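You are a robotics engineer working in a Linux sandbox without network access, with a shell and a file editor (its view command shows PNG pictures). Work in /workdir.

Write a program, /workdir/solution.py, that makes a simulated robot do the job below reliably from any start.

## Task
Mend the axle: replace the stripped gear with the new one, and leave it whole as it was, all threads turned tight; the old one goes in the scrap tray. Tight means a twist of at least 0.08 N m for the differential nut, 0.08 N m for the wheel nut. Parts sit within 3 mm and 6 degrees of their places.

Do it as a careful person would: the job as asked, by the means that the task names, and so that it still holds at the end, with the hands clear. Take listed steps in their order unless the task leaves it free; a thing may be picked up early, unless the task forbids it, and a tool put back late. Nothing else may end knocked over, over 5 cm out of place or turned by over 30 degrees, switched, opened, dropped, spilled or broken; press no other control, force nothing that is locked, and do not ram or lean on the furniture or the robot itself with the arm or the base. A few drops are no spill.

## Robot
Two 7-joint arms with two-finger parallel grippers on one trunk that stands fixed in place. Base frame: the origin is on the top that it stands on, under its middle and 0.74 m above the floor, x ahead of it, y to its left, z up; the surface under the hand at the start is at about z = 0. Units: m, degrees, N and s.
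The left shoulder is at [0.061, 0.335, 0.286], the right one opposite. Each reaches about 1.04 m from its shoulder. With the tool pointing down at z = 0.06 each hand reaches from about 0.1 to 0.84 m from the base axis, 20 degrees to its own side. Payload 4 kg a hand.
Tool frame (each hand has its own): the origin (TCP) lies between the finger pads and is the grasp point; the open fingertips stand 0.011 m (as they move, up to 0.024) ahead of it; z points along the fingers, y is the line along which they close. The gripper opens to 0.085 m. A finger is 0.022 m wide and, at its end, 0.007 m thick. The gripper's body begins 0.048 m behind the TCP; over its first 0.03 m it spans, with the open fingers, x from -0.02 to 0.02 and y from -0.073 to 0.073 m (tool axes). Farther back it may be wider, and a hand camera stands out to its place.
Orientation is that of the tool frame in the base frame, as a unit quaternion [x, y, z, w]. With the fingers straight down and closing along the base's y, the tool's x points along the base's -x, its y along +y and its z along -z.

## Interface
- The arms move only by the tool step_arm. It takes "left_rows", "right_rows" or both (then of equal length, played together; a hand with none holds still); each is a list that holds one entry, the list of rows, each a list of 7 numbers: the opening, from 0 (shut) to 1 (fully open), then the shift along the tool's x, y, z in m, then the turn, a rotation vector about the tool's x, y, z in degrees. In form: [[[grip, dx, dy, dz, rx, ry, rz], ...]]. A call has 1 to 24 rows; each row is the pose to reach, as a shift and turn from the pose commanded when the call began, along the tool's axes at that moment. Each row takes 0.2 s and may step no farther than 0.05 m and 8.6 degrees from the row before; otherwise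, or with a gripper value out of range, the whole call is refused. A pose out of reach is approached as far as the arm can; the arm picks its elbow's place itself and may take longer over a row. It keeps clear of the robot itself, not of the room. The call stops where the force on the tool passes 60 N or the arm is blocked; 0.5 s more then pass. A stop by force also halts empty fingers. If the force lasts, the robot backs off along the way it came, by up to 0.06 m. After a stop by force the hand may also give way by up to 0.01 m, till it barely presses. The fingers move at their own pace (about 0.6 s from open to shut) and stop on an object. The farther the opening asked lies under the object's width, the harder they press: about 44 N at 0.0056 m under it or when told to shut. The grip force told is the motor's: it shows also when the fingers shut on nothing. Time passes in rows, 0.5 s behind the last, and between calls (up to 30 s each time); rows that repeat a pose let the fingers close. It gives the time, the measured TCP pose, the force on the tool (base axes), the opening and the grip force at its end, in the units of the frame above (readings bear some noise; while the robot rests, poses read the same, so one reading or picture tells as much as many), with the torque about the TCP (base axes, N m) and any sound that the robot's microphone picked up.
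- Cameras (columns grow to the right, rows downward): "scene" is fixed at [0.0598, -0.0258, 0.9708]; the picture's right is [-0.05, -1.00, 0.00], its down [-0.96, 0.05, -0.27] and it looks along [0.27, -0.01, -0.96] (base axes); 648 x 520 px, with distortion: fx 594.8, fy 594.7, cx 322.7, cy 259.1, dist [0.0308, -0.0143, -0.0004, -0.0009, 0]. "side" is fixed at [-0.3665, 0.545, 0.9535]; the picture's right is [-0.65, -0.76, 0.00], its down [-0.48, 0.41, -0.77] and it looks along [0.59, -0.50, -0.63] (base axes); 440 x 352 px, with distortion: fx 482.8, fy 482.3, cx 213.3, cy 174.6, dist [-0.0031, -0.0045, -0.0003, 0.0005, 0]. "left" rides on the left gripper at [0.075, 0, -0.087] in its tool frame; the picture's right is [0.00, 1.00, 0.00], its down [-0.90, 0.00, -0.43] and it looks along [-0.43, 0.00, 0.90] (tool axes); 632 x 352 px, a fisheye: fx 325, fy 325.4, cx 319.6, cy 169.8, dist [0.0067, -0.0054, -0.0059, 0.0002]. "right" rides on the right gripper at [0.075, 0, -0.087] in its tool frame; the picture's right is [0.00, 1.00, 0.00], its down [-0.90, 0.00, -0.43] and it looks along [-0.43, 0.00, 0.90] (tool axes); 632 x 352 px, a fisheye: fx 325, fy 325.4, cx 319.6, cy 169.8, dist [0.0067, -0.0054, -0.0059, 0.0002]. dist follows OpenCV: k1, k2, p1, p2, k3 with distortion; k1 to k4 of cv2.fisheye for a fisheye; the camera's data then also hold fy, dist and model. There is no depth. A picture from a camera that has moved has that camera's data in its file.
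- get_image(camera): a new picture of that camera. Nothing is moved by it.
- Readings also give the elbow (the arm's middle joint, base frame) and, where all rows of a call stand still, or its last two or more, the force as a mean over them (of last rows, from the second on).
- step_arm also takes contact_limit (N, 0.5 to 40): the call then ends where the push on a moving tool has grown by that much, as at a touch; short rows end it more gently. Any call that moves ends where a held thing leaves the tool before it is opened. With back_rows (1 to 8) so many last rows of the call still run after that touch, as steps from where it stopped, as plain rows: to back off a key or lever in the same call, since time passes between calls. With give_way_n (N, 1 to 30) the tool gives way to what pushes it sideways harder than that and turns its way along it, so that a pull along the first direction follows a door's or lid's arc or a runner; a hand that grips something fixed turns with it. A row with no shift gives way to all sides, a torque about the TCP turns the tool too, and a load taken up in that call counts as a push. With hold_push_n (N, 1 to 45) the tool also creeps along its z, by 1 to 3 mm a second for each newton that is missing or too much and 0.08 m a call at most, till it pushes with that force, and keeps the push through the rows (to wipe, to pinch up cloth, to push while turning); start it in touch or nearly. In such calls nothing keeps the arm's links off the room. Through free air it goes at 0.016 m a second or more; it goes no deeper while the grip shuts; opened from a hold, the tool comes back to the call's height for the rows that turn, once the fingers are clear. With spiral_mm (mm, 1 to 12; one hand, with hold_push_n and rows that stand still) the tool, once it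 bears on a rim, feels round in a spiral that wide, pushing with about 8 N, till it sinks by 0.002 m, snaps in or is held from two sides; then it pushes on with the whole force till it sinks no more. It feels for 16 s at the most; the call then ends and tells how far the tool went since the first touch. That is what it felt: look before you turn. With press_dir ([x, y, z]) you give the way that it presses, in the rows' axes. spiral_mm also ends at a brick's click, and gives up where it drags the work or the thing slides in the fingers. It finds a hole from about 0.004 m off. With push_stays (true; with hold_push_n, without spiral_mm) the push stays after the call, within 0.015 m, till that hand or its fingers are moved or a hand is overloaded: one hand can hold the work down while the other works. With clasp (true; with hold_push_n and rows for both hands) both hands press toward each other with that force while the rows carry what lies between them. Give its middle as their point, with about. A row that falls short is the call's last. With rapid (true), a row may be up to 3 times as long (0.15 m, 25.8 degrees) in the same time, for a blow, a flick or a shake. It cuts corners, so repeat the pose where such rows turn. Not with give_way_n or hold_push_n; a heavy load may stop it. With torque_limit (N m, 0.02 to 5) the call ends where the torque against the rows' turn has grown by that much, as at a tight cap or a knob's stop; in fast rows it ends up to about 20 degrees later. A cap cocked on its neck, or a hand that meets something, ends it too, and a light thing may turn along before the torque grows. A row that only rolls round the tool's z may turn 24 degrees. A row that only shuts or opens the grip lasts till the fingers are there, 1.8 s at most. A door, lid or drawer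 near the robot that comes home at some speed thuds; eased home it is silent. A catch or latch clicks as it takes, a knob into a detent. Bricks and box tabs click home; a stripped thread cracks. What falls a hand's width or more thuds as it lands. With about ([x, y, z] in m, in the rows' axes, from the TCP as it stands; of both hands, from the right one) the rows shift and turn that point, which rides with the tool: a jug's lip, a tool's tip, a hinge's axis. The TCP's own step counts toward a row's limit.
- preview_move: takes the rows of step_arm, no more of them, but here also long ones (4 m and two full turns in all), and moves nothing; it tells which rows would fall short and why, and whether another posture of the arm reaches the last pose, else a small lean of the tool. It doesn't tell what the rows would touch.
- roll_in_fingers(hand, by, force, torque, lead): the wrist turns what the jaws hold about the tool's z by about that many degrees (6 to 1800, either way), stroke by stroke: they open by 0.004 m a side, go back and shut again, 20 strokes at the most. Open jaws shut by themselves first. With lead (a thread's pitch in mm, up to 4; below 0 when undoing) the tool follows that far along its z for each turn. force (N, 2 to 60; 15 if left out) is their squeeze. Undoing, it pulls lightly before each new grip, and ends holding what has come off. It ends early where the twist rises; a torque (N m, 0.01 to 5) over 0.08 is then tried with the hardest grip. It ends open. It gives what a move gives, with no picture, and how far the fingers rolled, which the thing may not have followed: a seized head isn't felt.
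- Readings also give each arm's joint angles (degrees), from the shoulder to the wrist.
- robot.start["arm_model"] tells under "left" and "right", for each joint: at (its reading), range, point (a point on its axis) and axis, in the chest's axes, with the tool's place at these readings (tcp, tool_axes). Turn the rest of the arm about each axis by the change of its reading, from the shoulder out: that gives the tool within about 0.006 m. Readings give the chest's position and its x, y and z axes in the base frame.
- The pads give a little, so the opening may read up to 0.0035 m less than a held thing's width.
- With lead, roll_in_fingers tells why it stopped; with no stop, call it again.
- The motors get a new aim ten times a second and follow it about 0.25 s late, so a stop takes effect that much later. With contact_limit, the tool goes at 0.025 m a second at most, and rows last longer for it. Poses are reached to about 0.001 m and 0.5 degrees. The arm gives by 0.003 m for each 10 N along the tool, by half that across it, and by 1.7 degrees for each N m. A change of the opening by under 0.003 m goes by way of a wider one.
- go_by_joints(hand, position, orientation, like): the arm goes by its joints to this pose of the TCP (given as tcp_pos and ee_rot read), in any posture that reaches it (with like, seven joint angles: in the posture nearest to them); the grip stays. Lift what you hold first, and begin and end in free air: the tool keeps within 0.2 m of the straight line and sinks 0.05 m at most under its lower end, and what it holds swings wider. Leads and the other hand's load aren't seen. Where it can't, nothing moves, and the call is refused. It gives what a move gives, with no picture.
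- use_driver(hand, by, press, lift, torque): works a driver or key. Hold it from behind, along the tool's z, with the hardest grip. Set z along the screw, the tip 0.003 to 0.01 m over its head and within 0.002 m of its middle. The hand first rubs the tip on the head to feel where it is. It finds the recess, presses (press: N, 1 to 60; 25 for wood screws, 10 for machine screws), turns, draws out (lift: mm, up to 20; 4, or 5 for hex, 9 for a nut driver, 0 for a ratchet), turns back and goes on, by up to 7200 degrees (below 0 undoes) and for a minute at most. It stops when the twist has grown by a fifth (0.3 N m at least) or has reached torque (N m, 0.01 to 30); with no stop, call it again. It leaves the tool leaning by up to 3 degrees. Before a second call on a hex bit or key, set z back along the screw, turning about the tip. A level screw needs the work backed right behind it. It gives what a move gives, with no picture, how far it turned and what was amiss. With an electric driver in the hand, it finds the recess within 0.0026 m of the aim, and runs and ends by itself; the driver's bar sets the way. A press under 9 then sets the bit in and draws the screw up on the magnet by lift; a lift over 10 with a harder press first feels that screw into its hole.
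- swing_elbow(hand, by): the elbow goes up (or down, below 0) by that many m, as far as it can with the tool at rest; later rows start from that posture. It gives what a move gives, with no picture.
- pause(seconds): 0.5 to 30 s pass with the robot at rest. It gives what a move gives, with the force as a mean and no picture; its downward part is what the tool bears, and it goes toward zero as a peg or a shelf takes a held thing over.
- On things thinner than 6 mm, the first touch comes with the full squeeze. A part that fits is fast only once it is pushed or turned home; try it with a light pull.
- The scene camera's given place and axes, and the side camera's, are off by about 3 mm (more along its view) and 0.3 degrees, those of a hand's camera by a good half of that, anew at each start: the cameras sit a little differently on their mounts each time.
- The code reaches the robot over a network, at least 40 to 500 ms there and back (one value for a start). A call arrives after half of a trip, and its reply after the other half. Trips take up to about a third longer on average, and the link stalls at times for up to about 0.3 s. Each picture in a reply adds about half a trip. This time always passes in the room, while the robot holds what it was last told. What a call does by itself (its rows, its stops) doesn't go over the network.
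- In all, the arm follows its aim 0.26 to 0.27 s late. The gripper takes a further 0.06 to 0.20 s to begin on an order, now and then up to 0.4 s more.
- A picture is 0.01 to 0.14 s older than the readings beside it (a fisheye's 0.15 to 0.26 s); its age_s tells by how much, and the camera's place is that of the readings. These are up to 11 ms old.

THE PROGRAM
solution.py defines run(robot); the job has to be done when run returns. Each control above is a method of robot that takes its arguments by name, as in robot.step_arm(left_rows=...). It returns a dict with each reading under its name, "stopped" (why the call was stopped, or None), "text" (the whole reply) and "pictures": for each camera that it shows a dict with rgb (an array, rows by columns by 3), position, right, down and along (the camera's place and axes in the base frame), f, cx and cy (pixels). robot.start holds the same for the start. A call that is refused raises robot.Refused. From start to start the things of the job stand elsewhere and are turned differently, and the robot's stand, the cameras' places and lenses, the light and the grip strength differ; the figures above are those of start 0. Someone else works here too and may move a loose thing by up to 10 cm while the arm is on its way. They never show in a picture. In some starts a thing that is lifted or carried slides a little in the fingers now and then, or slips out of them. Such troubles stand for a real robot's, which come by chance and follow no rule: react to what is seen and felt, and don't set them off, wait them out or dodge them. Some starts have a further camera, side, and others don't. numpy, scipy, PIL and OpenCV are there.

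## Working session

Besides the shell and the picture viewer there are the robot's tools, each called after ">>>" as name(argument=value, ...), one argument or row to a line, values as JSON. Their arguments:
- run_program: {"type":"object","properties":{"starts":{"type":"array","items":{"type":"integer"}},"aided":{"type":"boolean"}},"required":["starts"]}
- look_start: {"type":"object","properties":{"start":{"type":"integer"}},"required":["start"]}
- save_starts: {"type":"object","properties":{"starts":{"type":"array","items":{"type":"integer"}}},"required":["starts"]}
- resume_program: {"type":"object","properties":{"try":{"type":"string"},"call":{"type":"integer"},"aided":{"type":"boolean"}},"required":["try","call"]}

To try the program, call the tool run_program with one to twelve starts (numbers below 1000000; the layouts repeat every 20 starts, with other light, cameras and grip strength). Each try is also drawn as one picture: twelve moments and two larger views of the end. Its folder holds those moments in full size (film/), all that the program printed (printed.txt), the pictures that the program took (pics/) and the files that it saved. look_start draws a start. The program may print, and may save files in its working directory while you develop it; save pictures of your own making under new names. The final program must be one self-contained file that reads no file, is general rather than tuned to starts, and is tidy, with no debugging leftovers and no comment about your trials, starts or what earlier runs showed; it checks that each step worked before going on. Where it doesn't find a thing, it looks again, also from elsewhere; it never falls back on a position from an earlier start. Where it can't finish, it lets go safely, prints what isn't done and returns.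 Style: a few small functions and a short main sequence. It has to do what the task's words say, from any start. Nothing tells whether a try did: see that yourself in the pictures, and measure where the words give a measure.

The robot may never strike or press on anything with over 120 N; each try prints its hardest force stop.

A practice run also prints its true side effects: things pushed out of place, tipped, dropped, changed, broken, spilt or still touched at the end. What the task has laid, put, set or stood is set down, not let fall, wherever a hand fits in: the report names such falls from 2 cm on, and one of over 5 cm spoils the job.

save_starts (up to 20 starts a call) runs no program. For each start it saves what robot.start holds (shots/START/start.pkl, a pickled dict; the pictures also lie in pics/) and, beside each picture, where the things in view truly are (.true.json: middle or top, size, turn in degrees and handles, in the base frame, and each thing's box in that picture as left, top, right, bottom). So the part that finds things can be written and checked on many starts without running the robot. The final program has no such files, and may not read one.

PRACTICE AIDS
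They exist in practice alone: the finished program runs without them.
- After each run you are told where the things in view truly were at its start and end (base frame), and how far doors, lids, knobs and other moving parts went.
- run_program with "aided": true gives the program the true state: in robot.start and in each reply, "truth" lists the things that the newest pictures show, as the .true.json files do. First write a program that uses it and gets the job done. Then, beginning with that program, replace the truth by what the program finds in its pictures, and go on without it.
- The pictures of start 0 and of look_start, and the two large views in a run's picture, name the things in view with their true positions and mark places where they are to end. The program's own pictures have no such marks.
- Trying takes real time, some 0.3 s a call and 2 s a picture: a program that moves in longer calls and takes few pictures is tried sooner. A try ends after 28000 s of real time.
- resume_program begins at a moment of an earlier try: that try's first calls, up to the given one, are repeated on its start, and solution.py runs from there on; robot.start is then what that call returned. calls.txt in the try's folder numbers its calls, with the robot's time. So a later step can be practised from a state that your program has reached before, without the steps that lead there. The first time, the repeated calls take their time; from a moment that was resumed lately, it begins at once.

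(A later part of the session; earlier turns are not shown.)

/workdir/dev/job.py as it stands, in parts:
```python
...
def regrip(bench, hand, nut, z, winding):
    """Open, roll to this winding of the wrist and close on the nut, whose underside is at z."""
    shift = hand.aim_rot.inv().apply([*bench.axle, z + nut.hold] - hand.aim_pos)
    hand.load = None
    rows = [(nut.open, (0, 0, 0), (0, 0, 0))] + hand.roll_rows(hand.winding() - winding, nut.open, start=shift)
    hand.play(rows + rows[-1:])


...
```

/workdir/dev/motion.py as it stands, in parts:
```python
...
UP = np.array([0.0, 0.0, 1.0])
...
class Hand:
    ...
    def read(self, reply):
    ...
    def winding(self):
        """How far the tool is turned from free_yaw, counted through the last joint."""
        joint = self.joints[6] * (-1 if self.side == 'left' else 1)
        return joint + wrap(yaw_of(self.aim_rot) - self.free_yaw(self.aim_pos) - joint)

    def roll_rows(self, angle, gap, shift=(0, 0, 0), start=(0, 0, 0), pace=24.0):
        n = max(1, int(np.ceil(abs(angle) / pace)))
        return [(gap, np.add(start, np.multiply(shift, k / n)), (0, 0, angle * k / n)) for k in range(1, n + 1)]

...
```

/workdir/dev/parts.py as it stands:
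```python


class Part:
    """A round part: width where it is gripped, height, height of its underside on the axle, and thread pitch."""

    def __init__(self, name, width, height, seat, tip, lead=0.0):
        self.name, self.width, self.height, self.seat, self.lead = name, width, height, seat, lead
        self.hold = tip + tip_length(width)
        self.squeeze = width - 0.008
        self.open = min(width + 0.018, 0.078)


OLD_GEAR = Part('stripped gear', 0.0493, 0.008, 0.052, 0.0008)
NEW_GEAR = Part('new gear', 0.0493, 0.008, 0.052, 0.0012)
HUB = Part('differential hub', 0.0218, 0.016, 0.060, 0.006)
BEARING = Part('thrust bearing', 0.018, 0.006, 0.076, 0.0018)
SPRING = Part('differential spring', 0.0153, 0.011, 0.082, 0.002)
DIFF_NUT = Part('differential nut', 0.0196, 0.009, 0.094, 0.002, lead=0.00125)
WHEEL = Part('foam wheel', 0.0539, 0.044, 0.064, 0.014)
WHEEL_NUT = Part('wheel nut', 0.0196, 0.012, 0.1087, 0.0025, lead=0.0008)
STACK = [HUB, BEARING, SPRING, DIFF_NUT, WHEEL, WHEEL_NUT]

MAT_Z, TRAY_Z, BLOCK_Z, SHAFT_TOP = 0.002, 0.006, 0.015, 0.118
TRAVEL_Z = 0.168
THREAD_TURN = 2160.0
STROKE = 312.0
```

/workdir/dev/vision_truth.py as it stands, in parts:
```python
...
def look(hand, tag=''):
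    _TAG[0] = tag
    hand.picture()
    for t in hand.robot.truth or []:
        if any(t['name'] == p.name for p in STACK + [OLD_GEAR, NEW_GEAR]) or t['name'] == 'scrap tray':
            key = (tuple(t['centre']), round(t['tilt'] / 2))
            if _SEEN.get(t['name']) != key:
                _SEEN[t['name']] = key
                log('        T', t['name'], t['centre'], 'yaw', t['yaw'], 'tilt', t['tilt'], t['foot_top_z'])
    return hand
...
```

>>> run_program(
  starts=[3],
  aided=true,
)

```text
start 3: the program crashed; ended at 14 s after 3 calls; force stops 0; side effects: none; picture: runs/012_start3/film.png
truly, at the start (base frame, m): new gear middle [0.148, 0.205, 0.019], turned -90.0 degrees; foam wheel middle [0.133, 0.04, 0.086], turned -90.0 degrees; wheel nut middle [0.133, 0.04, 0.115], turned -90.0 degrees; stripped gear middle [0.133, 0.04, 0.056], turned -90.0 degrees; scrap tray top [0.167, -0.138, 0.006], turned 59.0 degrees; leaflet middle [0.433, 0.013, 0.133], turned -91.0 degrees; leaflet middle [0.439, 0.66, 0.133], turned -90.0 degrees; drive cup middle [0.233, 0.47, 0.015], turned -90.0 degrees; belt pulley middle [0.233, 0.535, 0.009], turned -90.0 degrees; small bearing carrier middle [0.16, 0.43, 0.008], turned -90.0 degrees; small bearing carrier middle [0.16, 0.485, 0.008], turned -90.0 degrees
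truly, at the end (base frame, m): new gear middle [0.148, 0.205, 0.019], turned -90.0 degrees; foam wheel middle [0.133, 0.04, 0.086], turned -90.0 degrees; wheel nut middle [0.133, 0.04, 0.115], turned -90.0 degrees; stripped gear middle [0.133, 0.04, 0.056], turned -90.0 degrees; scrap tray top [0.167, -0.138, 0.006], turned 59.0 degrees; leaflet middle [0.433, 0.013, 0.133], turned -91.0 degrees; scrap tray middle [0.167, -0.138, 0.013], turned -121.0 degrees
Traceback (most recent call last):
  File "solution.py", line 530, in run
    _run(_Spy(robot))
    ~~~~^^^^^^^^^^^^^
  File "solution.py", line 465, in run
    survey(bench)
    ~~~~~~^^^^^^^
  File "solution.py", line 239, in survey
    view = look(left, 'survey')
  File "solution.py", line 176, in look
    key = (tuple(t['centre']), round(t['tilt'] / 2))
                 ~^^^^^^^^^^
KeyError: 'centre'
```

```bash
cd /workdir; python3 - <<'EOF'
import pickle
d=pickle.load(open('runs/012_start3/p003.pkl','rb'))
for t in d['truth']: print(t)
EOF
sed -i "s/        if any(t\['name'\] == p.name for p in STACK + \[OLD_GEAR, NEW_GEAR\]) or t\['name'\] == 'scrap tray':/        if 'centre' in t and (any(t['name'] == p.name for p in STACK + [OLD_GEAR, NEW_GEAR]) or t['name'] == 'scrap tray'):/" dev/vision_truth.py
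cat dev/motion.py dev/parts.py dev/vision_truth.py dev/job.py dev/wrap.py > solution.py
```

```text
{'name': 'new gear', 'centre': [0.148, 0.205, 0.019], 'size': [0.049, 0.049, 0.008], 'yaw': -90.0, 'tilt': 0, 'foot_top_z': [0.015, 0.023]}
{'name': 'foam wheel', 'centre': [0.133, 0.04, 0.086], 'size': [0.054, 0.054, 0.044], 'yaw': -90.0, 'tilt': 0, 'foot_top_z': [0.064, 0.108]}
{'name': 'wheel nut', 'centre': [0.133, 0.04, 0.115], 'size': [0.02, 0.02, 0.012], 'yaw': -90.0, 'tilt': 0, 'foot_top_z': [0.109, 0.121]}
{'name': 'stripped gear', 'centre': [0.133, 0.04, 0.056], 'size': [0.049, 0.049, 0.008], 'yaw': -90.0, 'tilt': 0, 'foot_top_z': [0.052, 0.06]}
{'name': 'scrap tray', 'top': [0.167, -0.138, 0.006], 'size': [0.1, 0.08], 'yaw': 59.0}
{'name': 'leaflet', 'centre': [0.433, 0.013, 0.133], 'size': [0.42, 0.193, 0.265], 'yaw': -91.0, 'tilt': 0, 'foot_top_z': [0.0, 0.265]}
{'name': 'scrap tray', 'centre': [0.167, -0.138, 0.013], 'size': [0.11, 0.09, 0.022], 'yaw': -121.0, 'tilt': 0, 'foot_top_z': [0.002, 0.024]}
```

>>> run_program(
  starts=[3],
  aided=true,
)

```text
start 3: the program crashed; ended at 40 s after 21 calls; force stops 0; side effects: axle wheel nut is still touched; picture: runs/013_start3/film.png
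truly, at the start (base frame, m): new gear middle [0.148, 0.205, 0.019], turned -90.0 degrees; foam wheel middle [0.133, 0.04, 0.086], turned -90.0 degrees; wheel nut middle [0.133, 0.04, 0.115], turned -90.0 degrees; stripped gear middle [0.133, 0.04, 0.056], turned -90.0 degrees; scrap tray top [0.167, -0.138, 0.006], turned 59.0 degrees; leaflet middle [0.433, 0.013, 0.133], turned -91.0 degrees; leaflet middle [0.439, 0.66, 0.133], turned -90.0 degrees; drive cup middle [0.233, 0.47, 0.015], turned -90.0 degrees; belt pulley middle [0.233, 0.535, 0.009], turned -90.0 degrees; small bearing carrier middle [0.16, 0.43, 0.008], turned -90.0 degrees; small bearing carrier middle [0.16, 0.485, 0.008], turned -90.0 degrees
truly, at the end (base frame, m): new gear middle [0.148, 0.205, 0.019], turned -90.0 degrees; foam wheel middle [0.133, 0.04, 0.086], turned -90.0 degrees; wheel nut middle [0.133, 0.04, 0.115], turned -135.0 degrees; stripped gear middle [0.133, 0.04, 0.056], turned -90.0 degrees; scrap tray top [0.167, -0.138, 0.006], turned 59.0 degrees; scrap tray middle [0.167, -0.138, 0.013], turned -121.0 degrees; leaflet middle [0.433, 0.013, 0.133], turned -91.0 degrees; small bearing carrier middle [0.16, 0.43, 0.008], turned -90.0 degrees; upper gear case middle [0.078, 0.459, 0.013], turned -90.0 degrees
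Traceback (most recent call last):
  File "solution.py", line 530, in run
    _run(_Spy(robot))
    ~~~~^^^^^^^^^^^^^
  File "solution.py", line 468, in run
    take_off(bench, part)
    ~~~~~~~~^^^^^^^^^^^^^
  File "solution.py", line 341, in take_off
    unscrew(bench, hand, part)
    ~~~~~~~^^^^^^^^^^^^^^^^^^^
  File "solution.py", line 323, in unscrew
    regrip(bench, hand, nut, z, -STROKE / 2)
    ~~~~~~^^^^^^^^^^^^^^^^^^^^^^^^^^^^^^^^^^
  File "solution.py", line 304, in regrip
    hand.play(rows + rows[-1:])
    ~~~~~~~~~^^^^^^^^^^^^^^^^^^
  File "solution.py", line 63, in play
    self.read(self.robot.step_arm(**{self.side + '_rows': [listed]}, **limits))
              ~~~~~~~~~~~~~~~~~~~^^^^^^^^^^^^^^^^^^^^^^^^^^^^^^^^^^^^^^^^^^^^^
  File "solution.py", line 505, in call
    r = f(**kw)
Refused: row 2 steps farther than a row can; nothing moved
```

```bash
cd /workdir; cat runs/013_start3/log.txt; grep -n "roll\|rows(" runs/003_start0/solution.py runs/004_start0/solution.py 2>/dev/null | head; ls runs/013_start3
```

```text
  1 t8 survey/repose R [ 300.3 -319.7  420.1] yaw-180 tl[-0.1 -0.1] F[-0.2, -0.3, 0.3] Mz0.01 g85.1/0 J[-4, -9, -5, 94, 0, 95, 0] ey-0.33  
  2 t14 survey/repose L [279.7  79.7 299.5] yaw-180 tl[14.8 -0.1] F[0.7, -0.3, -0.1] Mz0.01 g85.1/0 J[62, -1, 2, 111, 14, 63, -66] ey0.34  
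  3 t14 survey/look/picture PIC left survey
        T new gear [0.148, 0.205, 0.019] yaw -90.0 tilt 0 [0.015, 0.023]
        T foam wheel [0.133, 0.04, 0.086] yaw -90.0 tilt 0 [0.064, 0.108]
        T wheel nut [0.133, 0.04, 0.115] yaw -90.0 tilt 0 [0.109, 0.121]
        T stripped gear [0.133, 0.04, 0.056] yaw -90.0 tilt 0 [0.052, 0.06]
        T scrap tray [0.167, -0.138, 0.013] yaw -121.0 tilt 0 [0.002, 0.024]
  4 t16 calibrate/go L [133.5  40.1 238.8] yaw-166 tl[0.2 0.3] F[0.0, 1.1, 0.1] Mz-0.01 g78.5/0 J[69, 4, -6, 116, 0, 60, -90] ey0.31  
  5 t16 calibrate/look/picture PIC left calib
  6 t18 calibrate/go L [134.2  40.5 163. ] yaw-166 tl[0. 0.] F[0.5, -0.2, 0.2] Mz-0.01 g78.5/0 J[69, 11, -7, 124, 2, 44, -91] ey0.25  
  7 t18 calibrate/look/picture PIC left calib
  8 t22 calibrate/go L [133.4  40.6 162.4] yaw14 tl[0.1 0.1] F[0.0, 0.2, -0.8] Mz-0.01 g78.5/0 J[18, 41, -86, 123, 47, 63, 36] ey0.25  
  9 t23 calibrate/go L [133.1  40.3 162.8] yaw14 tl[0.2 0.1] F[-0.2, -0.5, 0.4] Mz0.01 g78.5/0 J[19, 40, -86, 123, 46, 63, 35] ey0.25  
 10 t23 calibrate/look/picture PIC left calib
 11 t25 calibrate/go L [133.7  41.  238. ] yaw14 tl[-0.2 -0. ] F[0.0, -0.2, -0.7] Mz0.05 g78.5/0 J[11, 37, -98, 115, 38, 74, 42] ey0.30  
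 12 t25 calibrate/look/picture PIC left calib
 13 t27 take_off/travel/go L [133.8  40.3 238.3] yaw-52 tl[-0.4 -0.2] F[0.5, -0.3, -0.1] Mz-0.04 g78.5/0 J[19, 55, -112, 115, 49, 91, 90] ey0.23  
 14 t28 take_off/travel/go L [133.4  39.7 169. ] yaw-52 tl[-0.1  0.1] F[0.9, 0.2, -0.4] Mz0.01 g38.5/0 J[22, 59, -104, 122, 57, 84, 85] ey0.20  
 15 t28 take_off/look/picture PIC left axle wheel nut
 16 t30 take_off/grip/reach/go L [132.8  39.8 146.4] yaw-52 tl[-0.2  0.2] F[0.2, 0.4, -0.4] Mz0.03 g38.5/0 J[23, 61, -101, 124, 60, 82, 83] ey0.20  
 17 t31 take_off/grip/go L [133.1  40.2 135.7] yaw-52 tl[-0.1  0.1] F[0.6, -1.2, 0.2] Mz-0.01 g38.5/0 J[23, 62, -99, 125, 61, 81, 82] ey0.19  
 18 t32 take_off/grip/reach/go L [132.4  39.6 135.7] yaw-52 tl[-0.1  0.1] F[0.2, -0.1, -0.3] Mz-0.01 g38.5/0 J[23, 62, -99, 125, 61, 81, 82] ey0.19  
 19 t34 take_off/grip/set_gap L [133.   39.8 135.6] yaw-52 tl[-0.1  0.1] F[0.1, 0.4, 0.4] Mz-0.05 g19.5/40 J[23, 62, -99, 125, 61, 81, 82] ey0.19  
 20 t39 take_off/unscrew/turn L [133.   40.1 136.3] yaw-100 tl[0.1 0.1] F[4.2, 2.2, -10.0] Mz-0.05 g19.5/40 J[134, 43, 93, 129, -49, 64, -94] ey0.11  
   REFUSED take_off/unscrew/regrip step_arm row 2 steps farther than a row can; nothing moved
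runs/003_start0/solution.py:21:    def rows(s, rows, **kw):
runs/003_start0/solution.py:31:            s.rows([[s.grip, *(d * k / n), *(w * k / n)] for k in range(1, min(n, 24) + 1)], **kw)
runs/003_start0/solution.py:36:        return s.rows([[s.grip, 0, 0, 0, 0, 0, 0]], **kw)
runs/003_start0/solution.py:92:        L.r = robot.roll_in_fingers(hand='left', by=-360, force=40, lead=-1.0); L.show('roll'); tail(L.r)
runs/004_start0/solution.py:35:    def rows(s, rows, **kw):
runs/004_start0/solution.py:57:            s.rows([[s.grip, *(d * min(k, n) / n), *(w * min(k, n) / n)] for k in range(1, min(n + hold, 24) + 1)], **kw)
runs/004_start0/solution.py:60:    def roll(s, deg, dz=0.0, rate=24, hold=0, **kw):
runs/004_start0/solution.py:62:        return s.rows([[s.grip, 0, 0, dz * min(k, n) / n, 0, 0, deg * min(k, n) / n] for k in range(1, n + hold + 1)], **kw)
runs/004_start0/solution.py:64:        return s.rows([[float(np.clip(gap / 0.085, 0, 1)), 0, 0, 0, 0, 0, 0]] * n, **kw)
runs/004_start0/solution.py:97:        L.roll(-288, dz=-0.0006); L.show('roll')
calls.txt
film
film.png
log.txt
p003.pkl
p005.pkl
p007.pkl
p010.pkl
p012.pkl
p015.pkl
pics
printed.txt
solution.py
```

View /workdir/runs/013_start3/film.png

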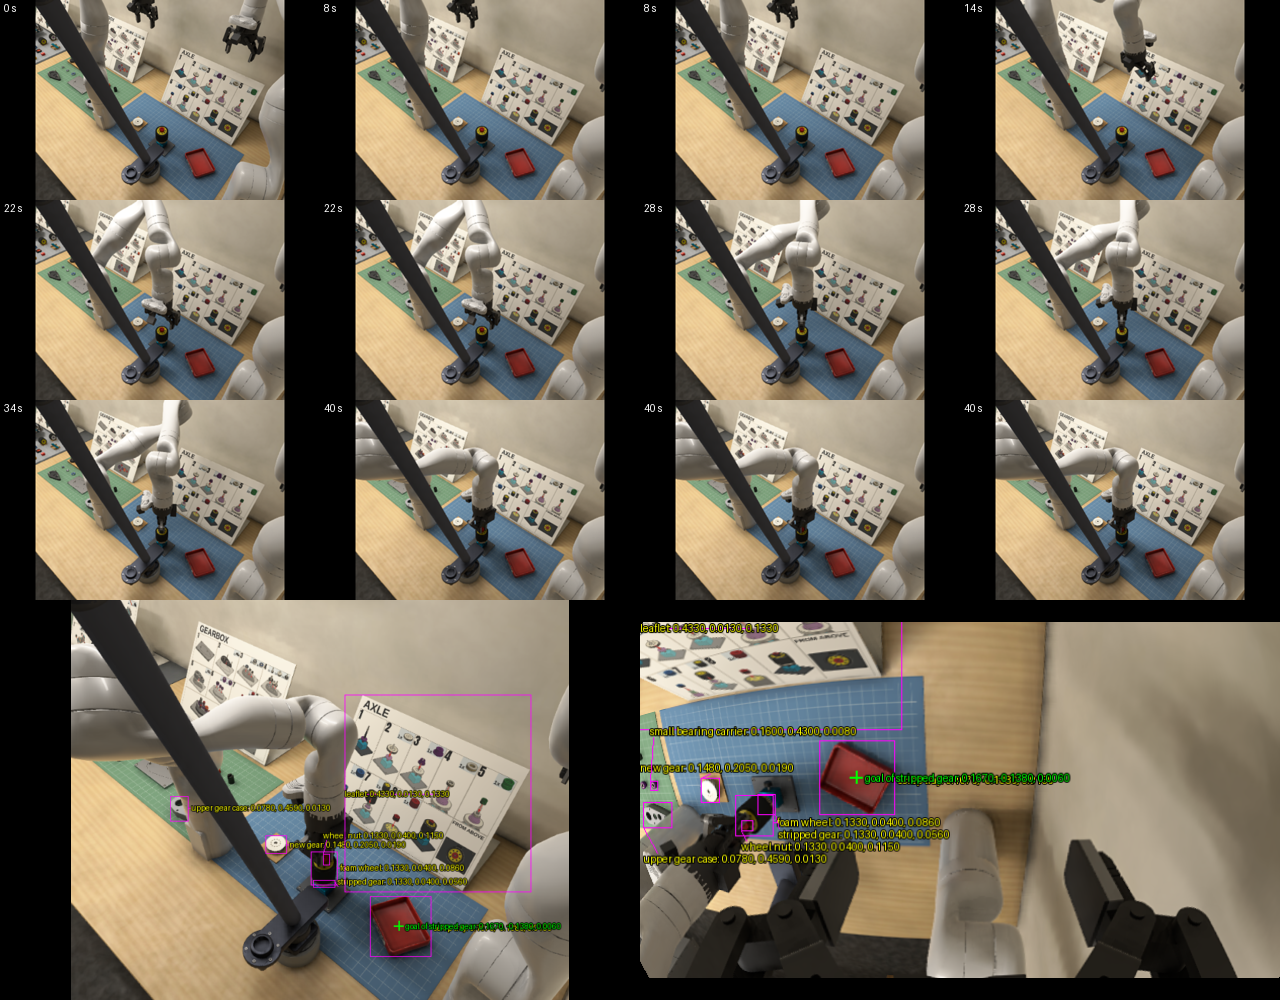

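```bash
cd /workdir; python3 - <<'EOF'
s=open('dev/job.py').read()
s=s.replace("""    rows = [(nut.open, (0, 0, 0), (0, 0, 0))] + hand.roll_rows(hand.winding() - winding, nut.open, start=shift)
""","""    rows = [(hand.aim_gap, shift * UP, (0, 0, 0)), (nut.open, shift * UP, (0, 0, 0)), (nut.open, shift, (0, 0, 0))]
    rows += hand.roll_rows(hand.winding() - winding, nut.open, start=shift)
""")
open('dev/job.py','w').write(s)
EOF
cat dev/motion.py dev/parts.py dev/vision_truth.py dev/job.py dev/wrap.py > solution.py
```

```text
(no output)
```

>>> run_program(
  starts=[3],
  aided=true,
)

```text
start 3: the program ran to its end; ended at 752 s after 347 calls; force stops 0; side effects: none; picture: runs/014_start3/film.png
truly, at the start (base frame, m): new gear middle [0.148, 0.205, 0.019], turned -90.0 degrees; foam wheel middle [0.133, 0.04, 0.086], turned -90.0 degrees; wheel nut middle [0.133, 0.04, 0.115], turned -90.0 degrees; stripped gear middle [0.133, 0.04, 0.056], turned -90.0 degrees; scrap tray top [0.167, -0.138, 0.006], turned 59.0 degrees; leaflet middle [0.433, 0.013, 0.133], turned -91.0 degrees; leaflet middle [0.439, 0.66, 0.133], turned -90.0 degrees; drive cup middle [0.233, 0.47, 0.015], turned -90.0 degrees; belt pulley middle [0.233, 0.535, 0.009], turned -90.0 degrees; small bearing carrier middle [0.16, 0.43, 0.008], turned -90.0 degrees; small bearing carrier middle [0.16, 0.485, 0.008], turned -90.0 degrees
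truly, at the end (base frame, m): new gear middle [0.133, 0.04, 0.056], turned -90.0 degrees; foam wheel middle [0.133, 0.04, 0.086], turned -82.0 degrees; wheel nut middle [0.133, 0.04, 0.115], turned -55.0 degrees; stripped gear middle [0.167, -0.138, 0.01], turned -121.0 degrees; scrap tray top [0.167, -0.138, 0.006], turned 59.0 degrees; leaflet middle [0.433, 0.013, 0.133], turned -91.0 degrees; scrap tray middle [0.167, -0.138, 0.013], turned -121.0 degrees
done
```

```bash
cd /workdir; d=$(ls -d runs/* | tail -1); wc $d/log.txt; tail -n +22 $d/log.txt | cut -c1-230 | head -150
```

```text
  414  8040 50621 runs/014_start3/log.txt
 17 t31 take_off/grip/go L [132.8  40.1 135.3] yaw-52 tl[0.1 0.2] F[-0.1, -0.1, 0.5] Mz0.0 g38.5/0 J[24, 63, -100, 125, 62, 82, 81] ey0.19  
 18 t32 take_off/grip/reach/go L [133.   40.1 135.5] yaw-52 tl[0.1 0.2] F[0.3, 0.1, -0.6] Mz0.04 g38.5/0 J[24, 63, -100, 125, 62, 82, 81] ey0.19  
 19 t34 take_off/grip/set_gap L [132.9  40.1 135.5] yaw-52 tl[0.1 0.1] F[0.4, 0.3, 0.8] Mz-0.08 g19.6/40 J[24, 63, -100, 125, 62, 82, 81] ey0.19  
 20 t39 take_off/unscrew/turn L [132.9  40.3 136.4] yaw-100 tl[ 0.1 -0.1] F[1.1, -0.4, -10.1] Mz0.01 g19.6/40 J[134, 40, 89, 129, -47, 60, -96] ey0.13  
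 21 t45 take_off/unscrew/regrip L [132.6  39.8 136.5] yaw-52 tl[-0.   0.3] F[0.1, 0.3, 0.1] Mz0.0 g37.4/0 J[21, 48, -88, 125, 55, 66, 93] ey0.23  
 22 t51 take_off/unscrew/turn L [132.8  40.1 137.1] yaw-100 tl[0.3 0.2] F[3.3, -0.3, -10.3] Mz-0.02 g19.6/40 J[134, 49, 98, 129, -52, 71, -89] ey0.09  
 23 t57 take_off/unscrew/regrip L [132.6  39.9 137. ] yaw-52 tl[0. 0.] F[0.1, 0.1, 0.0] Mz-0.01 g37.3/0 J[21, 50, -89, 125, 56, 68, 91] ey0.22  
 24 t62 take_off/unscrew/turn L [132.7  40.2 137.8] yaw-100 tl[0.3 0.1] F[1.0, -0.6, -8.9] Mz0.04 g19.4/40 J[135, 42, 91, 129, -48, 62, -95] ey0.12  
 25 t68 take_off/unscrew/regrip L [133.1  39.9 137.4] yaw-52 tl[-0.1  0.1] F[0.4, 0.2, -1.1] Mz-0.02 g37.7/0 J[21, 48, -88, 125, 54, 65, 93] ey0.23  
 26 t74 take_off/unscrew/turn L [133.1  40.5 138.2] yaw-100 tl[0.1 0.1] F[0.6, -1.1, -9.6] Mz-0.03 g19.5/40 J[134, 38, 88, 129, -46, 59, -99] ey0.13  
 27 t80 take_off/unscrew/regrip L [133.2  40.1 138.5] yaw-52 tl[-0.   0.3] F[0.0, 0.2, 0.4] Mz0.0 g37.6/0 J[21, 48, -88, 125, 54, 66, 93] ey0.23  
 28 t86 take_off/unscrew/turn L [133.   40.2 139.5] yaw-100 tl[ 0.2 -0. ] F[2.2, -0.6, -9.5] Mz0.0 g19.8/40 J[135, 45, 95, 128, -50, 67, -92] ey0.10  
 29 t92 take_off/unscrew/regrip L [133.2  39.7 139.2] yaw-52 tl[ 0.1 -0.1] F[0.4, -0.6, -0.1] Mz-0.01 g37.6/0 J[21, 43, -84, 125, 51, 61, 98] ey0.24  
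 30 t98 take_off/unscrew/turn L [132.9  39.8 139.7] yaw-100 tl[0.1 0.4] F[2.6, -0.6, -8.8] Mz0.01 g19.7/40 J[134, 47, 96, 128, -51, 69, -90] ey0.10  
 31 t104 take_off/unscrew/regrip L [133.3  40.  139.5] yaw-52 tl[0.1 0.2] F[0.3, 0.3, -0.1] Mz0.01 g37.9/0 J[21, 43, -84, 125, 51, 61, 98] ey0.24  
 32 t110 take_off/unscrew/turn L [131.5  40.4 142.9] yaw-100 tl[0.2 0.1] F[0.7, 0.4, 0.3] Mz0.0 g19.6/40 J[135, 44, 95, 128, -49, 66, -94] ey0.11  
 33 t111 take_off/unscrew/lift_off/go L [132.4  40.1 148. ] yaw-100 tl[0.2 0.1] F[0.4, -1.0, 0.2] Mz0.03 g19.6/40 J[136, 44, 95, 128, -48, 67, -94] ey0.12  
 34 t112 take_off/unscrew/lift_off/go L [132.8  40.5 167.9] yaw-100 tl[0.2 0.1] F[0.8, -0.6, -0.1] Mz-0.01 g19.6/39 J[138, 42, 98, 126, -45, 69, -96] ey0.13  
 35 t114 park/travel/go L [133.1  39.8 168.4] yaw180 tl[0.1 0.3] F[1.0, 0.1, -0.1] Mz0.0 g19.6/40 J[114, 12, 45, 125, -12, 46, -60] ey0.24  
 36 t116 park/travel/go L [229.   39.8 167.9] yaw-180 tl[ 0.1 -0.3] F[-0.7, -0.1, 0.1] Mz-0.01 g19.6/40 J[95, 17, 45, 120, -16, 48, -41] ey0.20  
 37 t116 park/look/picture PIC left held wheel nut
        T wheel nut [0.229, 0.04, 0.147] yaw -134.0 tilt 0 [0.141, 0.153]
        HELD wheel nut [ 0.  -0.2 -0. ] tilt 0
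 38 t118 park/set_down/go L [226.8  41.7  43.7] yaw-180 tl[ 0.  -0.3] F[0.2, 0.0, 1.0] Mz0.04 g19.6/40 J[81, 33, 29, 128, -37, 26, -22] ey0.10  
 39 t121 park/set_down/go L [227.8  40.2  29.1] yaw-180 tl[ 0.  -0.3] F[-0.9, -0.6, -0.5] Mz-0.01 g19.6/40 J[79, 35, 26, 128, -39, 23, -20] ey0.09 row 9 (left hand): TOUCH 
 40 t122 park/set_down/let_go/set_gap L [227.8  40.2  29. ] yaw-180 tl[ 0.  -0.3] F[-0.6, -0.2, 0.1] Mz-0.01 g37.4/0 J[79, 35, 26, 128, -39, 23, -20] ey0.09  
 41 t123 park/set_down/go L [228.2  40.2  74.2] yaw-180 tl[ 0.1 -0.5] F[-0.2, -0.3, -0.6] Mz-0.02 g37.4/0 J[85, 29, 34, 126, -31, 32, -27] ey0.12  
 42 t123 park/set_down/look/picture PIC left set wheel nut
        T wheel nut [0.228, 0.04, 0.008] yaw -134.0 tilt 0 [0.002, 0.014]
 43 t125 take_off/travel/go L [228.   39.8 168.9] yaw-180 tl[ 0.  -0.5] F[-1.1, -0.1, 0.2] Mz-0.03 g37.4/0 J[95, 17, 44, 120, -16, 48, -41] ey0.20  
 44 t127 take_off/travel/go L [131.5  40.5 168.1] yaw180 tl[-0.2  0.2] F[0.5, 0.4, 0.1] Mz0.01 g72.2/0 J[113, 12, 44, 125, -11, 46, -61] ey0.24  
 45 t127 take_off/look/picture PIC left axle foam wheel
 46 t129 take_off/grip/reach/go L [132.5  40.5 126.3] yaw180 tl[-0.2  0.3] F[0.4, -0.8, 0.5] Mz-0.02 g72.2/0 J[107, 18, 40, 129, -19, 38, -53] ey0.20  
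 47 t130 take_off/grip/go L [133.3  39.8  97.7] yaw180 tl[-0.2  0.3] F[-0.9, -0.1, -0.2] Mz0.03 g72.2/0 J[103, 22, 36, 131, -24, 33, -48] ey0.17  
 48 t132 take_off/grip/reach/go L [133.2  39.7  97.9] yaw180 tl[-0.2  0.3] F[0.1, 0.8, 0.2] Mz0.01 g72.2/0 J[103, 22, 36, 131, -24, 33, -48] ey0.17  
 49 t134 take_off/grip/set_gap L [133.3  39.7  98. ] yaw180 tl[-0.2  0.3] F[1.1, 0.3, 0.2] Mz0.01 g54.0/39 J[103, 22, 36, 131, -24, 33, -48] ey0.17  
 50 t135 take_off/lift_off/go L [133.4  39.9 101.6] yaw180 tl[-0.2  0.3] F[0.7, 0.3, 0.1] Mz-0.03 g54.0/39 J[103, 21, 36, 130, -23, 33, -49] ey0.18  
 51 t137 take_off/lift_off/go L [133.6  39.2 167.7] yaw180 tl[-0.2  0.3] F[-0.6, -0.4, -0.5] Mz-0.05 g53.3/37 J[112, 12, 44, 125, -12, 46, -60] ey0.24  
 52 t139 park/travel/go L [227.2 120.4 168.8] yaw180 tl[0.3 0.1] F[0.3, 0.8, 0.2] Mz-0.02 g53.3/37 J[95, 7, 49, 130, -8, 44, -40] ey0.27  
 53 t139 park/look/picture PIC left held foam wheel
        T foam wheel [0.227, 0.12, 0.157] yaw -82.0 tilt 1 [0.135, 0.18]
        HELD foam wheel [-0.2  0.4 -0.3] tilt 1
 54 t141 park/set_down/go L [228.  119.   50.4] yaw180 tl[ 0.2 -0. ] F[0.3, -0.2, 0.2] Mz-0.05 g53.3/37 J[73, 28, 29, 139, -41, 20, -8] ey0.14  
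 55 t144 park/set_down/go L [228.4 119.4  35.4] yaw180 tl[0.2 0.1] F[-0.5, -0.8, 1.5] Mz-0.01 g53.3/37 J[69, 30, 24, 139, -45, 16, -4] ey0.13 row 10 (left hand): TOUCH 
 56 t145 park/set_down/let_go/set_gap L [228.3 119.5  35.3] yaw180 tl[0.2 0.1] F[0.0, -0.4, 0.1] Mz-0.03 g72.2/0 J[69, 30, 24, 139, -45, 16, -4] ey0.13  
 57 t147 park/set_down/go L [228.4 121.6  89.1] yaw180 tl[ 0.2 -0. ] F[0.8, 0.0, -0.2] Mz0.01 g72.2/0 J[82, 21, 40, 137, -29, 28, -17] ey0.17  
 58 t147 park/set_down/look/picture PIC left set foam wheel
        T differential hub [0.133, 0.04, 0.068] yaw -90.0 tilt 0 [0.06, 0.076]
        T foam wheel [0.228, 0.119, 0.024] yaw -82.0 tilt 0 [0.002, 0.046]
        T differential nut [0.133, 0.04, 0.098] yaw -90.0 tilt 0 [0.094, 0.103]
 59 t148 take_off/travel/go L [228.1 119.5 169. ] yaw180 tl[ 0.2 -0. ] F[0.0, -0.3, 0.5] Mz-0.03 g72.2/0 J[97, 8, 52, 130, -9, 44, -39] ey0.26  
 60 t153 take_off/travel/go L [228.7 119.7 168.7] yaw-52 tl[ 0.1 -0.1] F[-0.6, -0.6, -0.2] Mz0.01 g72.2/0 J[-10, 40, -93, 127, 46, 64, 124] ey0.39  
 61 t154 take_off/travel/go L [133.8  39.9 168.3] yaw-52 tl[ 0.1 -0.1] F[-0.1, 0.3, 0.0] Mz-0.03 g37.4/0 J[18, 35, -83, 122, 42, 60, 107] ey0.26  
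 62 t154 take_off/look/picture PIC left axle differential nut
        T thrust bearing [0.133, 0.04, 0.079] yaw -90.0 tilt 0 [0.076, 0.082]
        T differential spring [0.133, 0.04, 0.088] yaw -90.0 tilt 0 [0.082, 0.093]
 63 t156 take_off/grip/reach/go L [133.   40.2 129.3] yaw-52 tl[0. 0.] F[-0.6, 0.4, 0.8] Mz-0.01 g37.4/0 J[23, 38, -76, 126, 48, 54, 102] ey0.24  
 64 t157 take_off/grip/go L [132.8  40.4 119.8] yaw-52 tl[ 0.1 -0.1] F[0.6, -0.3, 1.3] Mz0.01 g37.1/0 J[24, 39, -74, 127, 50, 52, 101] ey0.23  
 65 t158 take_off/grip/reach/go L [132.9  40.2 120.1] yaw-52 tl[ 0.1 -0.1] F[0.7, 0.1, 0.3] Mz0.0 g37.1/0 J[24, 39, -74, 127, 50, 52, 101] ey0.23  
 66 t160 take_off/grip/set_gap L [132.8  40.1 120.1] yaw-52 tl[ 0.1 -0.1] F[0.4, -0.2, 0.7] Mz-0.08 g19.7/40 J[24, 39, -74, 127, 50, 52, 101] ey0.23  
 67 t166 take_off/unscrew/turn L [133.1  40.3 121.2] yaw-100 tl[ 0.2 -0. ] F[0.6, -1.1, -9.3] Mz0.01 g19.7/39 J[132, 41, 86, 130, -50, 58, -95] ey0.12  
 68 t172 take_off/unscrew/regrip L [133.5  39.8 121. ] yaw-52 tl[-0.2 -0.2] F[-0.1, 0.3, -0.8] Mz0.0 g37.6/0 J[22, 47, -83, 127, 56, 61, 94] ey0.23  
 69 t178 take_off/unscrew/turn L [133.1  39.8 122.2] yaw-101 tl[-0.1 -0.2] F[0.7, -1.3, -7.2] Mz-0.01 g19.2/40 J[132, 42, 88, 130, -51, 60, -93] ey0.11  
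 70 t183 take_off/unscrew/regrip L [133.1  39.3 122.2] yaw-52 tl[-0.3 -0. ] F[-0.2, 0.3, 0.0] Mz-0.01 g37.7/0 J[22, 55, -91, 126, 60, 70, 87] ey0.21  
 71 t189 take_off/unscrew/turn L [133.   39.9 123.4] yaw-100 tl[-0.1 -0.1] F[0.4, 0.0, -9.6] Mz0.0 g19.9/40 J[133, 45, 91, 130, -52, 63, -91] ey0.10  
 72 t195 take_off/unscrew/regrip L [133.   39.9 123.8] yaw-52 tl[0. 0.] F[0.3, -0.2, 0.4] Mz0.0 g37.9/0 J[22, 55, -91, 126, 60, 70, 87] ey0.21  
 73 t201 take_off/unscrew/turn L [133.1  40.1 124.9] yaw-100 tl[-0.  -0.3] F[0.3, -0.1, -9.1] Mz-0.02 g19.4/40 J[133, 44, 91, 130, -52, 63, -91] ey0.10  
 74 t207 take_off/unscrew/regrip L [133.3  39.6 124.7] yaw-52 tl[-0.3 -0. ] F[0.0, 0.2, 0.3] Mz-0.01 g37.6/0 J[22, 53, -90, 126, 59, 69, 88] ey0.21  
 75 t213 take_off/unscrew/turn L [132.9  39.8 126. ] yaw-100 tl[-0.2  0. ] F[2.5, -0.2, -9.5] Mz0.01 g19.6/40 J[133, 48, 94, 130, -53, 67, -89] ey0.09  
 76 t218 take_off/unscrew/regrip L [133.1  39.7 126.3] yaw-52 tl[-0.2 -0.1] F[0.8, 0.5, -0.6] Mz0.02 g37.3/0 J[22, 51, -88, 126, 57, 66, 90] ey0.22  
 77 t224 take_off/unscrew/turn L [133.2  39.9 127.3] yaw-100 tl[-0.2 -0.1] F[1.4, -0.7, -10.9] Mz-0.01 g19.7/40 J[133, 45, 91, 129, -52, 64, -91] ey0.10  
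 78 t230 take_off/unscrew/regrip L [133.2  40.2 126.8] yaw-52 tl[-0.1  0.1] F[0.8, 0.2, -0.4] Mz0.0 g37.6/0 J[22, 52, -89, 126, 58, 68, 89] ey0.22  
 79 t236 take_off/unscrew/turn L [132.6  39.9 130.9] yaw-100 tl[-0.1  0.1] F[0.4, -0.3, 0.1] Mz0.01 g19.6/40 J[134, 45, 93, 129, -51, 65, -91] ey0.10  
 80 t237 take_off/unscrew/lift_off/go L [133.1  40.6 134.7] yaw-100 tl[-0.1  0.1] F[-0.2, 0.6, -0.2] Mz-0.01 g19.6/40 J[134, 45, 93, 129, -50, 66, -92] ey0.10  
 81 t239 take_off/unscrew/lift_off/go L [133.3  40.9 168.8] yaw-100 tl[-0.1  0.1] F[0.5, -0.7, 0.7] Mz-0.03 g19.6/40 J[138, 42, 99, 126, -45, 70, -95] ey0.13  
 82 t240 park/travel/go L [132.9  40.4 168.7] yaw180 tl[0.  0.1] F[0.2, 0.0, -0.7] Mz-0.01 g19.6/40 J[114, 12, 46, 125, -12, 46, -60] ey0.24  
 83 t242 park/travel/go L [228.9 -10.9 167.8] yaw-180 tl[ 0.2 -0.1] F[-0.2, 0.0, -0.7] Mz0.01 g19.6/40 J[95, 23, 43, 112, -19, 52, -42] ey0.16  
 84 t242 park/look/picture PIC left held differential nut
        T differential nut [0.229, -0.011, 0.145] yaw -128.0 tilt 0 [0.141, 0.15]
        HELD differential nut [0.1 0.1 0.9] tilt 0
 85 t244 park/set_down/go L [227.8 -10.3  43.3] yaw-180 tl[ 0.2 -0.1] F[-0.2, -0.1, -0.4] Mz-0.01 g19.6/39 J[86, 37, 31, 119, -36, 32, -28] ey0.07  
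 86 t247 park/set_down/go L [227.   -9.6  29. ] yaw-180 tl[0.1 0. ] F[1.1, 0.8, 0.8] Mz-0.02 g19.6/40 J[84, 38, 29, 120, -37, 30, -27] ey0.07 row 9 (left hand): TOUCH 
 87 t248 park/set_down/let_go/set_gap L [227.   -9.6  28.9] yaw-180 tl[0.1 0. ] F[0.8, 0.0, 0.4] Mz-0.03 g37.6/0 J[84, 38, 29, 120, -37, 30, -27] ey0.06  
 88 t249 park/set_down/go L [227.7  -8.5  73.6] yaw-180 tl[ 0.2 -0.1] F[-0.2, 1.1, 0.6] Mz0.02 g37.6/0 J[88, 33, 35, 119, -31, 36, -32] ey0.10  
 89 t249 park/set_down/look/picture PIC left set differential nut
        T differential nut [0.227, -0.01, 0.007] yaw -128.0 tilt 0 [0.002, 0.011]
 90 t251 take_off/travel/go L [227.5  -8.8 167.1] yaw-180 tl[ 0.1 -0.1] F[0.8, -0.2, 0.0] Mz0.01 g37.6/0 J[95, 22, 42, 112, -19, 51, -42] ey0.16  
 91 t253 take_off/travel/go L [133.2  39.7 167.6] yaw-180 tl[ 0.2 -0.1] F[0.1, 0.6, -0.1] Mz0.0 g33.7/0 J[114, 12, 46, 125, -12, 46, -60] ey0.24  
 92 t253 take_off/look/picture PIC left axle differential spring
 93 t255 take_off/grip/reach/go L [132.7  39.8 119.1] yaw-180 tl[-0.1 -0. ] F[-0.2, -0.6, -0.1] Mz0.01 g33.7/0 J[107, 19, 40, 129, -21, 37, -51] ey0.19  
 94 t256 take_off/grip/go L [133.2  40.5 108.5] yaw-180 tl[-0.2 -0.1] F[-1.3, 0.9, -0.5] Mz0.0 g33.7/0 J[106, 20, 39, 130, -23, 34, -49] ey0.18  
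 95 t257 take_off/grip/reach/go L [133.2  40.1 108.8] yaw-180 tl[-0.2 -0.2] F[-0.4, -0.3, 0.1] Mz-0.01 g33.7/0 J[106, 20, 39, 130, -23, 34, -49] ey0.18  
 96 t259 take_off/grip/set_gap L [133.2  40.2 108.8] yaw-180 tl[-0.2 -0.2] F[1.3, -0.6, 0.0] Mz0.02 g14.9/29 J[106, 20, 39, 130, -23, 34, -49] ey0.18  
 97 t260 take_off/lift_off/go L [133.   39.8 113. ] yaw-180 tl[-0.1 -0.2] F[-0.1, -0.3, -0.6] Mz-0.01 g14.9/28 J[106, 20, 39, 130, -22, 35, -50] ey0.18  
 98 t262 take_off/lift_off/go L [132.4  39.8 167.6] yaw-180 tl[-0.2 -0.2] F[-0.9, 0.0, 0.0] Mz0.03 g14.9/28 J[115, 12, 46, 125, -13, 46, -59] ey0.24  
 99 t264 park/travel/go L [226.8 -60.9 168.4] yaw-180 tl[-0.1  0.2] F[-0.8, -0.3, 0.5] Mz0.01 g14.9/28 J[95, 28, 41, 103, -22, 56, -44] ey0.13  
100 t264 park/look/picture PIC left held differential spring
        T differential spring [0.227, -0.061, 0.147] yaw -90.0 tilt 0 [0.141, 0.153]
        HELD differential spring [0.2 0.1 0.5] tilt 0
101 t266 park/set_down/go L [227.3 -60.2  42.5] yaw-180 tl[-0.1  0.1] F[-1.0, 0.2, -0.3] Mz0.0 g14.9/28 J[88, 41, 32, 110, -34, 38, -34] ey0.05  
102 t269 park/set_down/go L [228.1 -60.1  28.8] yaw-180 tl[-0.1  0.2] F[0.8, 1.0, 0.7] Mz-0.01 g14.9/28 J[87, 42, 31, 111, -36, 36, -33] ey0.04 row 9 (left hand): TOUCH 
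103 t270 park/set_down/let_go/set_gap L [228.  -60.1  28.8] yaw-180 tl[-0.1  0.2] F[-0.1, -0.4, 0.0] Mz0.0 g33.2/0 J[87, 42, 31, 111, -36, 36, -33] ey0.04  
104 t271 park/set_down/go L [228.  -60.   73.5] yaw180 tl[0.  0.1] F[-1.0, 1.0, 0.3] Mz0.02 g33.2/0 J[90, 37, 35, 109, -31, 42, -37] ey0.07  
105 t271 park/set_down/look/picture PIC left set differential spring
        T differential spring [0.228, -0.06, 0.008] yaw -90.0 tilt 0 [0.002, 0.013]
106 t273 take_off/travel/go L [228.2 -59.5 167.5] yaw180 tl[0.  0.1] F[-0.7, -0.6, 0.8] Mz0.0 g33.2/0 J[95, 28, 42, 103, -22, 56, -44] ey0.13  
107 t275 take_off/travel/go L [133.2  40.2 168.9] yaw180 tl[0.  0.1] F[-0.4, 0.5, 0.1] Mz0.0 g36.4/0 J[113, 12, 45, 125, -12, 46, -60] ey0.24  
108 t275 take_off/look/picture PIC left axle thrust bearing
109 t277 take_off/grip/reach/go L [133.4  40.5 108. ] yaw-180 tl[-0.1  0.2] F[0.4, -0.4, -0.3] Mz0.0 g36.4/0 J[107, 21, 40, 130, -24, 35, -48] ey0.18  
110 t278 take_off/grip/go L [133.9  39.7 102.9] yaw180 tl[0.  0.2] F[-0.1, -0.4, 0.7] Mz-0.01 g36.4/0 J[106, 22, 39, 131, -25, 34, -47] ey0.17  
111 t279 take_off/grip/reach/go L [133.7  39.9 101.5] yaw180 tl[0.  0.2] F[0.1, 1.1, -0.6] Mz0.01 g36.4/0 J[106, 22, 39, 131, -25, 34, -47] ey0.17  
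112 t281 take_off/grip/set_gap L [133.6  39.9 101.5] yaw180 tl[0.  0.2] F[0.0, -0.3, 0.1] Mz0.0 g18.0/26 J[106, 22, 39, 131, -25, 34, -47] ey0.17  
113 t282 take_off/lift_off/go L [133.2  40.  105.7] yaw180 tl[0.  0.2] F[0.3, -0.4, 0.1] Mz0.03 g18.0/26 J[106, 21, 39, 130, -24, 34, -48] ey0.18  
114 t284 take_off/lift_off/go L [132.6  40.8 167.2] yaw-180 tl[-0.1  0.2] F[0.2, 0.9, -0.8] Mz0.01 g18.0/26 J[114, 12, 45, 125, -12, 46, -60] ey0.24  
115 t286 park/travel/go L [278.8  39.5 169.2] yaw-180 tl[ 0.1 -0.1] F[-0.3, 1.3, -0.5] Mz-0.01 g18.0/26 J[88, 21, 46, 115, -19, 51, -31] ey0.17  
116 t286 park/look/picture PIC left held thrust bearing
        T thrust bearing [0.278, 0.039, 0.147] yaw -91.0 tilt 0 [0.144, 0.15]
        HELD thrust bearing [-0.8  0.5 -1. ] tilt 0
117 t288 park/set_down/go L [277.3  39.2  42.1] yaw180 tl[ 0.1 -0.2] F[0.4, 0.3, -0.4] Mz-0.07 g18.0/26 J[76, 36, 32, 123, -37, 30, -15] ey0.09  
118 t291 park/set_down/go L [277.5  38.5  27.7] yaw180 tl[ 0.1 -0.1] F[0.1, -0.3, 0.5] Mz-0.01 g18.0/26 J[74, 38, 29, 123, -39, 28, -13] ey0.08 row 9 (left hand): TOUCH 
119 t292 park/set_down/let_go/set_gap L [277.4  38.5  27.6] yaw180 tl[ 0.1 -0.1] F[0.0, 0.0, -0.6] Mz0.02 g36.1/0 J[74, 38, 29, 123, -39, 28, -13] ey0.08  
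120 t294 park/set_down/go L [277.5  39.3  73.5] yaw-180 tl[ 0.2 -0.2] F[0.3, -0.1, 0.3] Mz-0.03 g36.1/0 J[79, 32, 36, 121, -32, 35, -19] ey0.11  
121 t294 park/set_down/look/picture PIC left set thrust bearing
        T thrust bearing [0.277, 0.039, 0.005] yaw -92.0 tilt 0 [0.002, 0.008]
122 t296 take_off/travel/go L [278.   39.5 167.1] yaw180 tl[ 0.1 -0.2] F[0.3, -0.6, 0.3] Mz0.0 g36.1/0 J[87, 21, 44, 115, -19, 50, -31] ey0.17  
123 t298 take_off/travel/go L [133.2  40.  167.3] yaw180 tl[ 0.2 -0.1] F[0.1, 0.3, -0.5] Mz0.0 g40.4/0 J[113, 12, 44, 125, -11, 45, -61] ey0.24  
124 t298 take_off/look/picture PIC left axle differential hub
125 t299 take_off/grip/reach/go L [132.9  40.4 101.7] yaw180 tl[ 0.1 -0.1] F[0.6, -0.2, -0.2] Mz0.03 g40.4/0 J[106, 22, 39, 131, -25, 33, -47] ey0.17  
126 t301 take_off/grip/go L [133.   40.   90.7] yaw180 tl[ 0.1 -0.1] F[0.4, 0.3, -0.1] Mz-0.01 g40.4/0 J[104, 23, 37, 132, -27, 31, -45] ey0.16  
127 t302 take_off/grip/reach/go L [132.8  40.   90.7] yaw180 tl[ 0.1 -0.1] F[0.0, 0.1, -0.5] Mz-0.01 g40.4/0 J[104, 23, 37, 132, -27, 31, -45] ey0.16  
128 t304 take_off/grip/set_gap L [132.8  40.   90.6] yaw180 tl[ 0.1 -0.1] F[-0.1, 0.5, 0.8] Mz-0.03 g22.1/39 J[104, 23, 37, 132, -27, 31, -45] ey0.16  
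129 t305 take_off/lift_off/go L [133.   40.2  94.7] yaw180 tl[ 0.1 -0.1] F[-0.1, 0.9, 0.0] Mz-0.02 g22.1/39 J[105, 23, 37, 131, -26, 32, -46] ey0.16  
130 t308 take_off/lift_off/go L [133.4  40.1 168.2] yaw180 tl[ 0.1 -0.1] F[0.6, 0.1, -0.6] Mz0.0 g22.1/39 J[114, 12, 45, 125, -12, 46, -60] ey0.24  
131 t310 park/travel/go L [277.5 -10.8 167.9] yaw180 tl[-0.1 -0.1] F[0.5, -1.1, 1.1] Mz0.0 g22.1/39 J[89, 26, 44, 107, -22, 54, -34] ey0.14  
132 t310 park/look/picture PIC left held differential hub
        T differential hub [0.277, -0.011, 0.145] yaw -90.0 tilt 1 [0.137, 0.153]
        HELD differential hub [-0.5  0.2  0.7] tilt 1
133 t312 park/set_down/go L [276.6  -9.6  45.5] yaw180 tl[-0.2  0. ] F[-1.4, -0.4, -0.2] Mz-0.01 g22.1/39 J[80, 39, 34, 115, -36, 36, -22] ey0.07  
134 t314 park/set_down/go L [277.6  -9.3  32.7] yaw180 tl[-0.2  0. ] F[-0.1, 0.2, 2.3] Mz0.0 g22.1/40 J[79, 40, 32, 115, -38, 34, -21] ey0.06 row 9 (left hand): TOUCH 
135 t316 park/set_down/let_go/set_gap L [277.6  -9.3  32.7] yaw180 tl[-0.1  0. ] F[-0.2, -0.6, 0.6] Mz0.02 g39.7/0 J[79, 40, 32, 115, -38, 34, -21] ey0.06  
136 t317 park/set_down/go L [278.5  -9.6  78.1] yaw180 tl[-0.1 -0.1] F[-1.1, 0.4, 0.7] Mz0.0 g39.7/0 J[82, 35, 37, 113, -32, 41, -25] ey0.09  
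137 t317 park/set_down/look/picture PIC left set differential hub
        T differential hub [0.277, -0.01, 0.01] yaw -90.0 tilt 0 [0.002, 0.018]
138 t319 take_off/travel/go L [279.   -9.6 167.7] yaw180 tl[-0.1  0. ] F[0.7, 0.3, -0.8] Mz0.0 g39.7/0 J[89, 26, 45, 107, -22, 55, -33] ey0.14  
139 t321 take_off/travel/go L [133.   40.3 168.8] yaw180 tl[-0.1  0. ] F[0.1, -0.9, 0.3] Mz0.02 g67.4/0 J[116, 12, 48, 125, -13, 46, -59] ey0.24  
140 t321 take_off/look/picture PIC left axle stripped gear
141 t323 take_off/grip/reach/go L [132.8  40.3  79.4] yaw-180 tl[-0.2  0.1] F[-0.3, -0.7, 0.2] Mz-0.02 g67.4/0 J[103, 25, 35, 132, -30, 29, -42] ey0.15  
142 t324 take_off/grip/go L [132.8  39.6  74.3] yaw180 tl[-0.1  0. ] F[0.3, -0.1, 1.0] Mz0.02 g67.4/0 J[102, 26, 34, 132, -31, 28, -41] ey0.14  
143 t325 take_off/grip/reach/go L [132.7  39.6  74.5] yaw180 tl[-0.2  0. ] F[0.1, 0.1, 0.4] Mz0.02 g67.4/0 J[102, 26, 34, 132, -31, 28, -41] ey0.14  
144 t327 take_off/grip/set_gap L [133.   39.9  74.4] yaw180 tl[-0.2  0. ] F[0.1, 0.6, -0.1] Mz0.0 g49.1/38 J[102, 26, 34, 132, -31, 28, -41] ey0.14  
```

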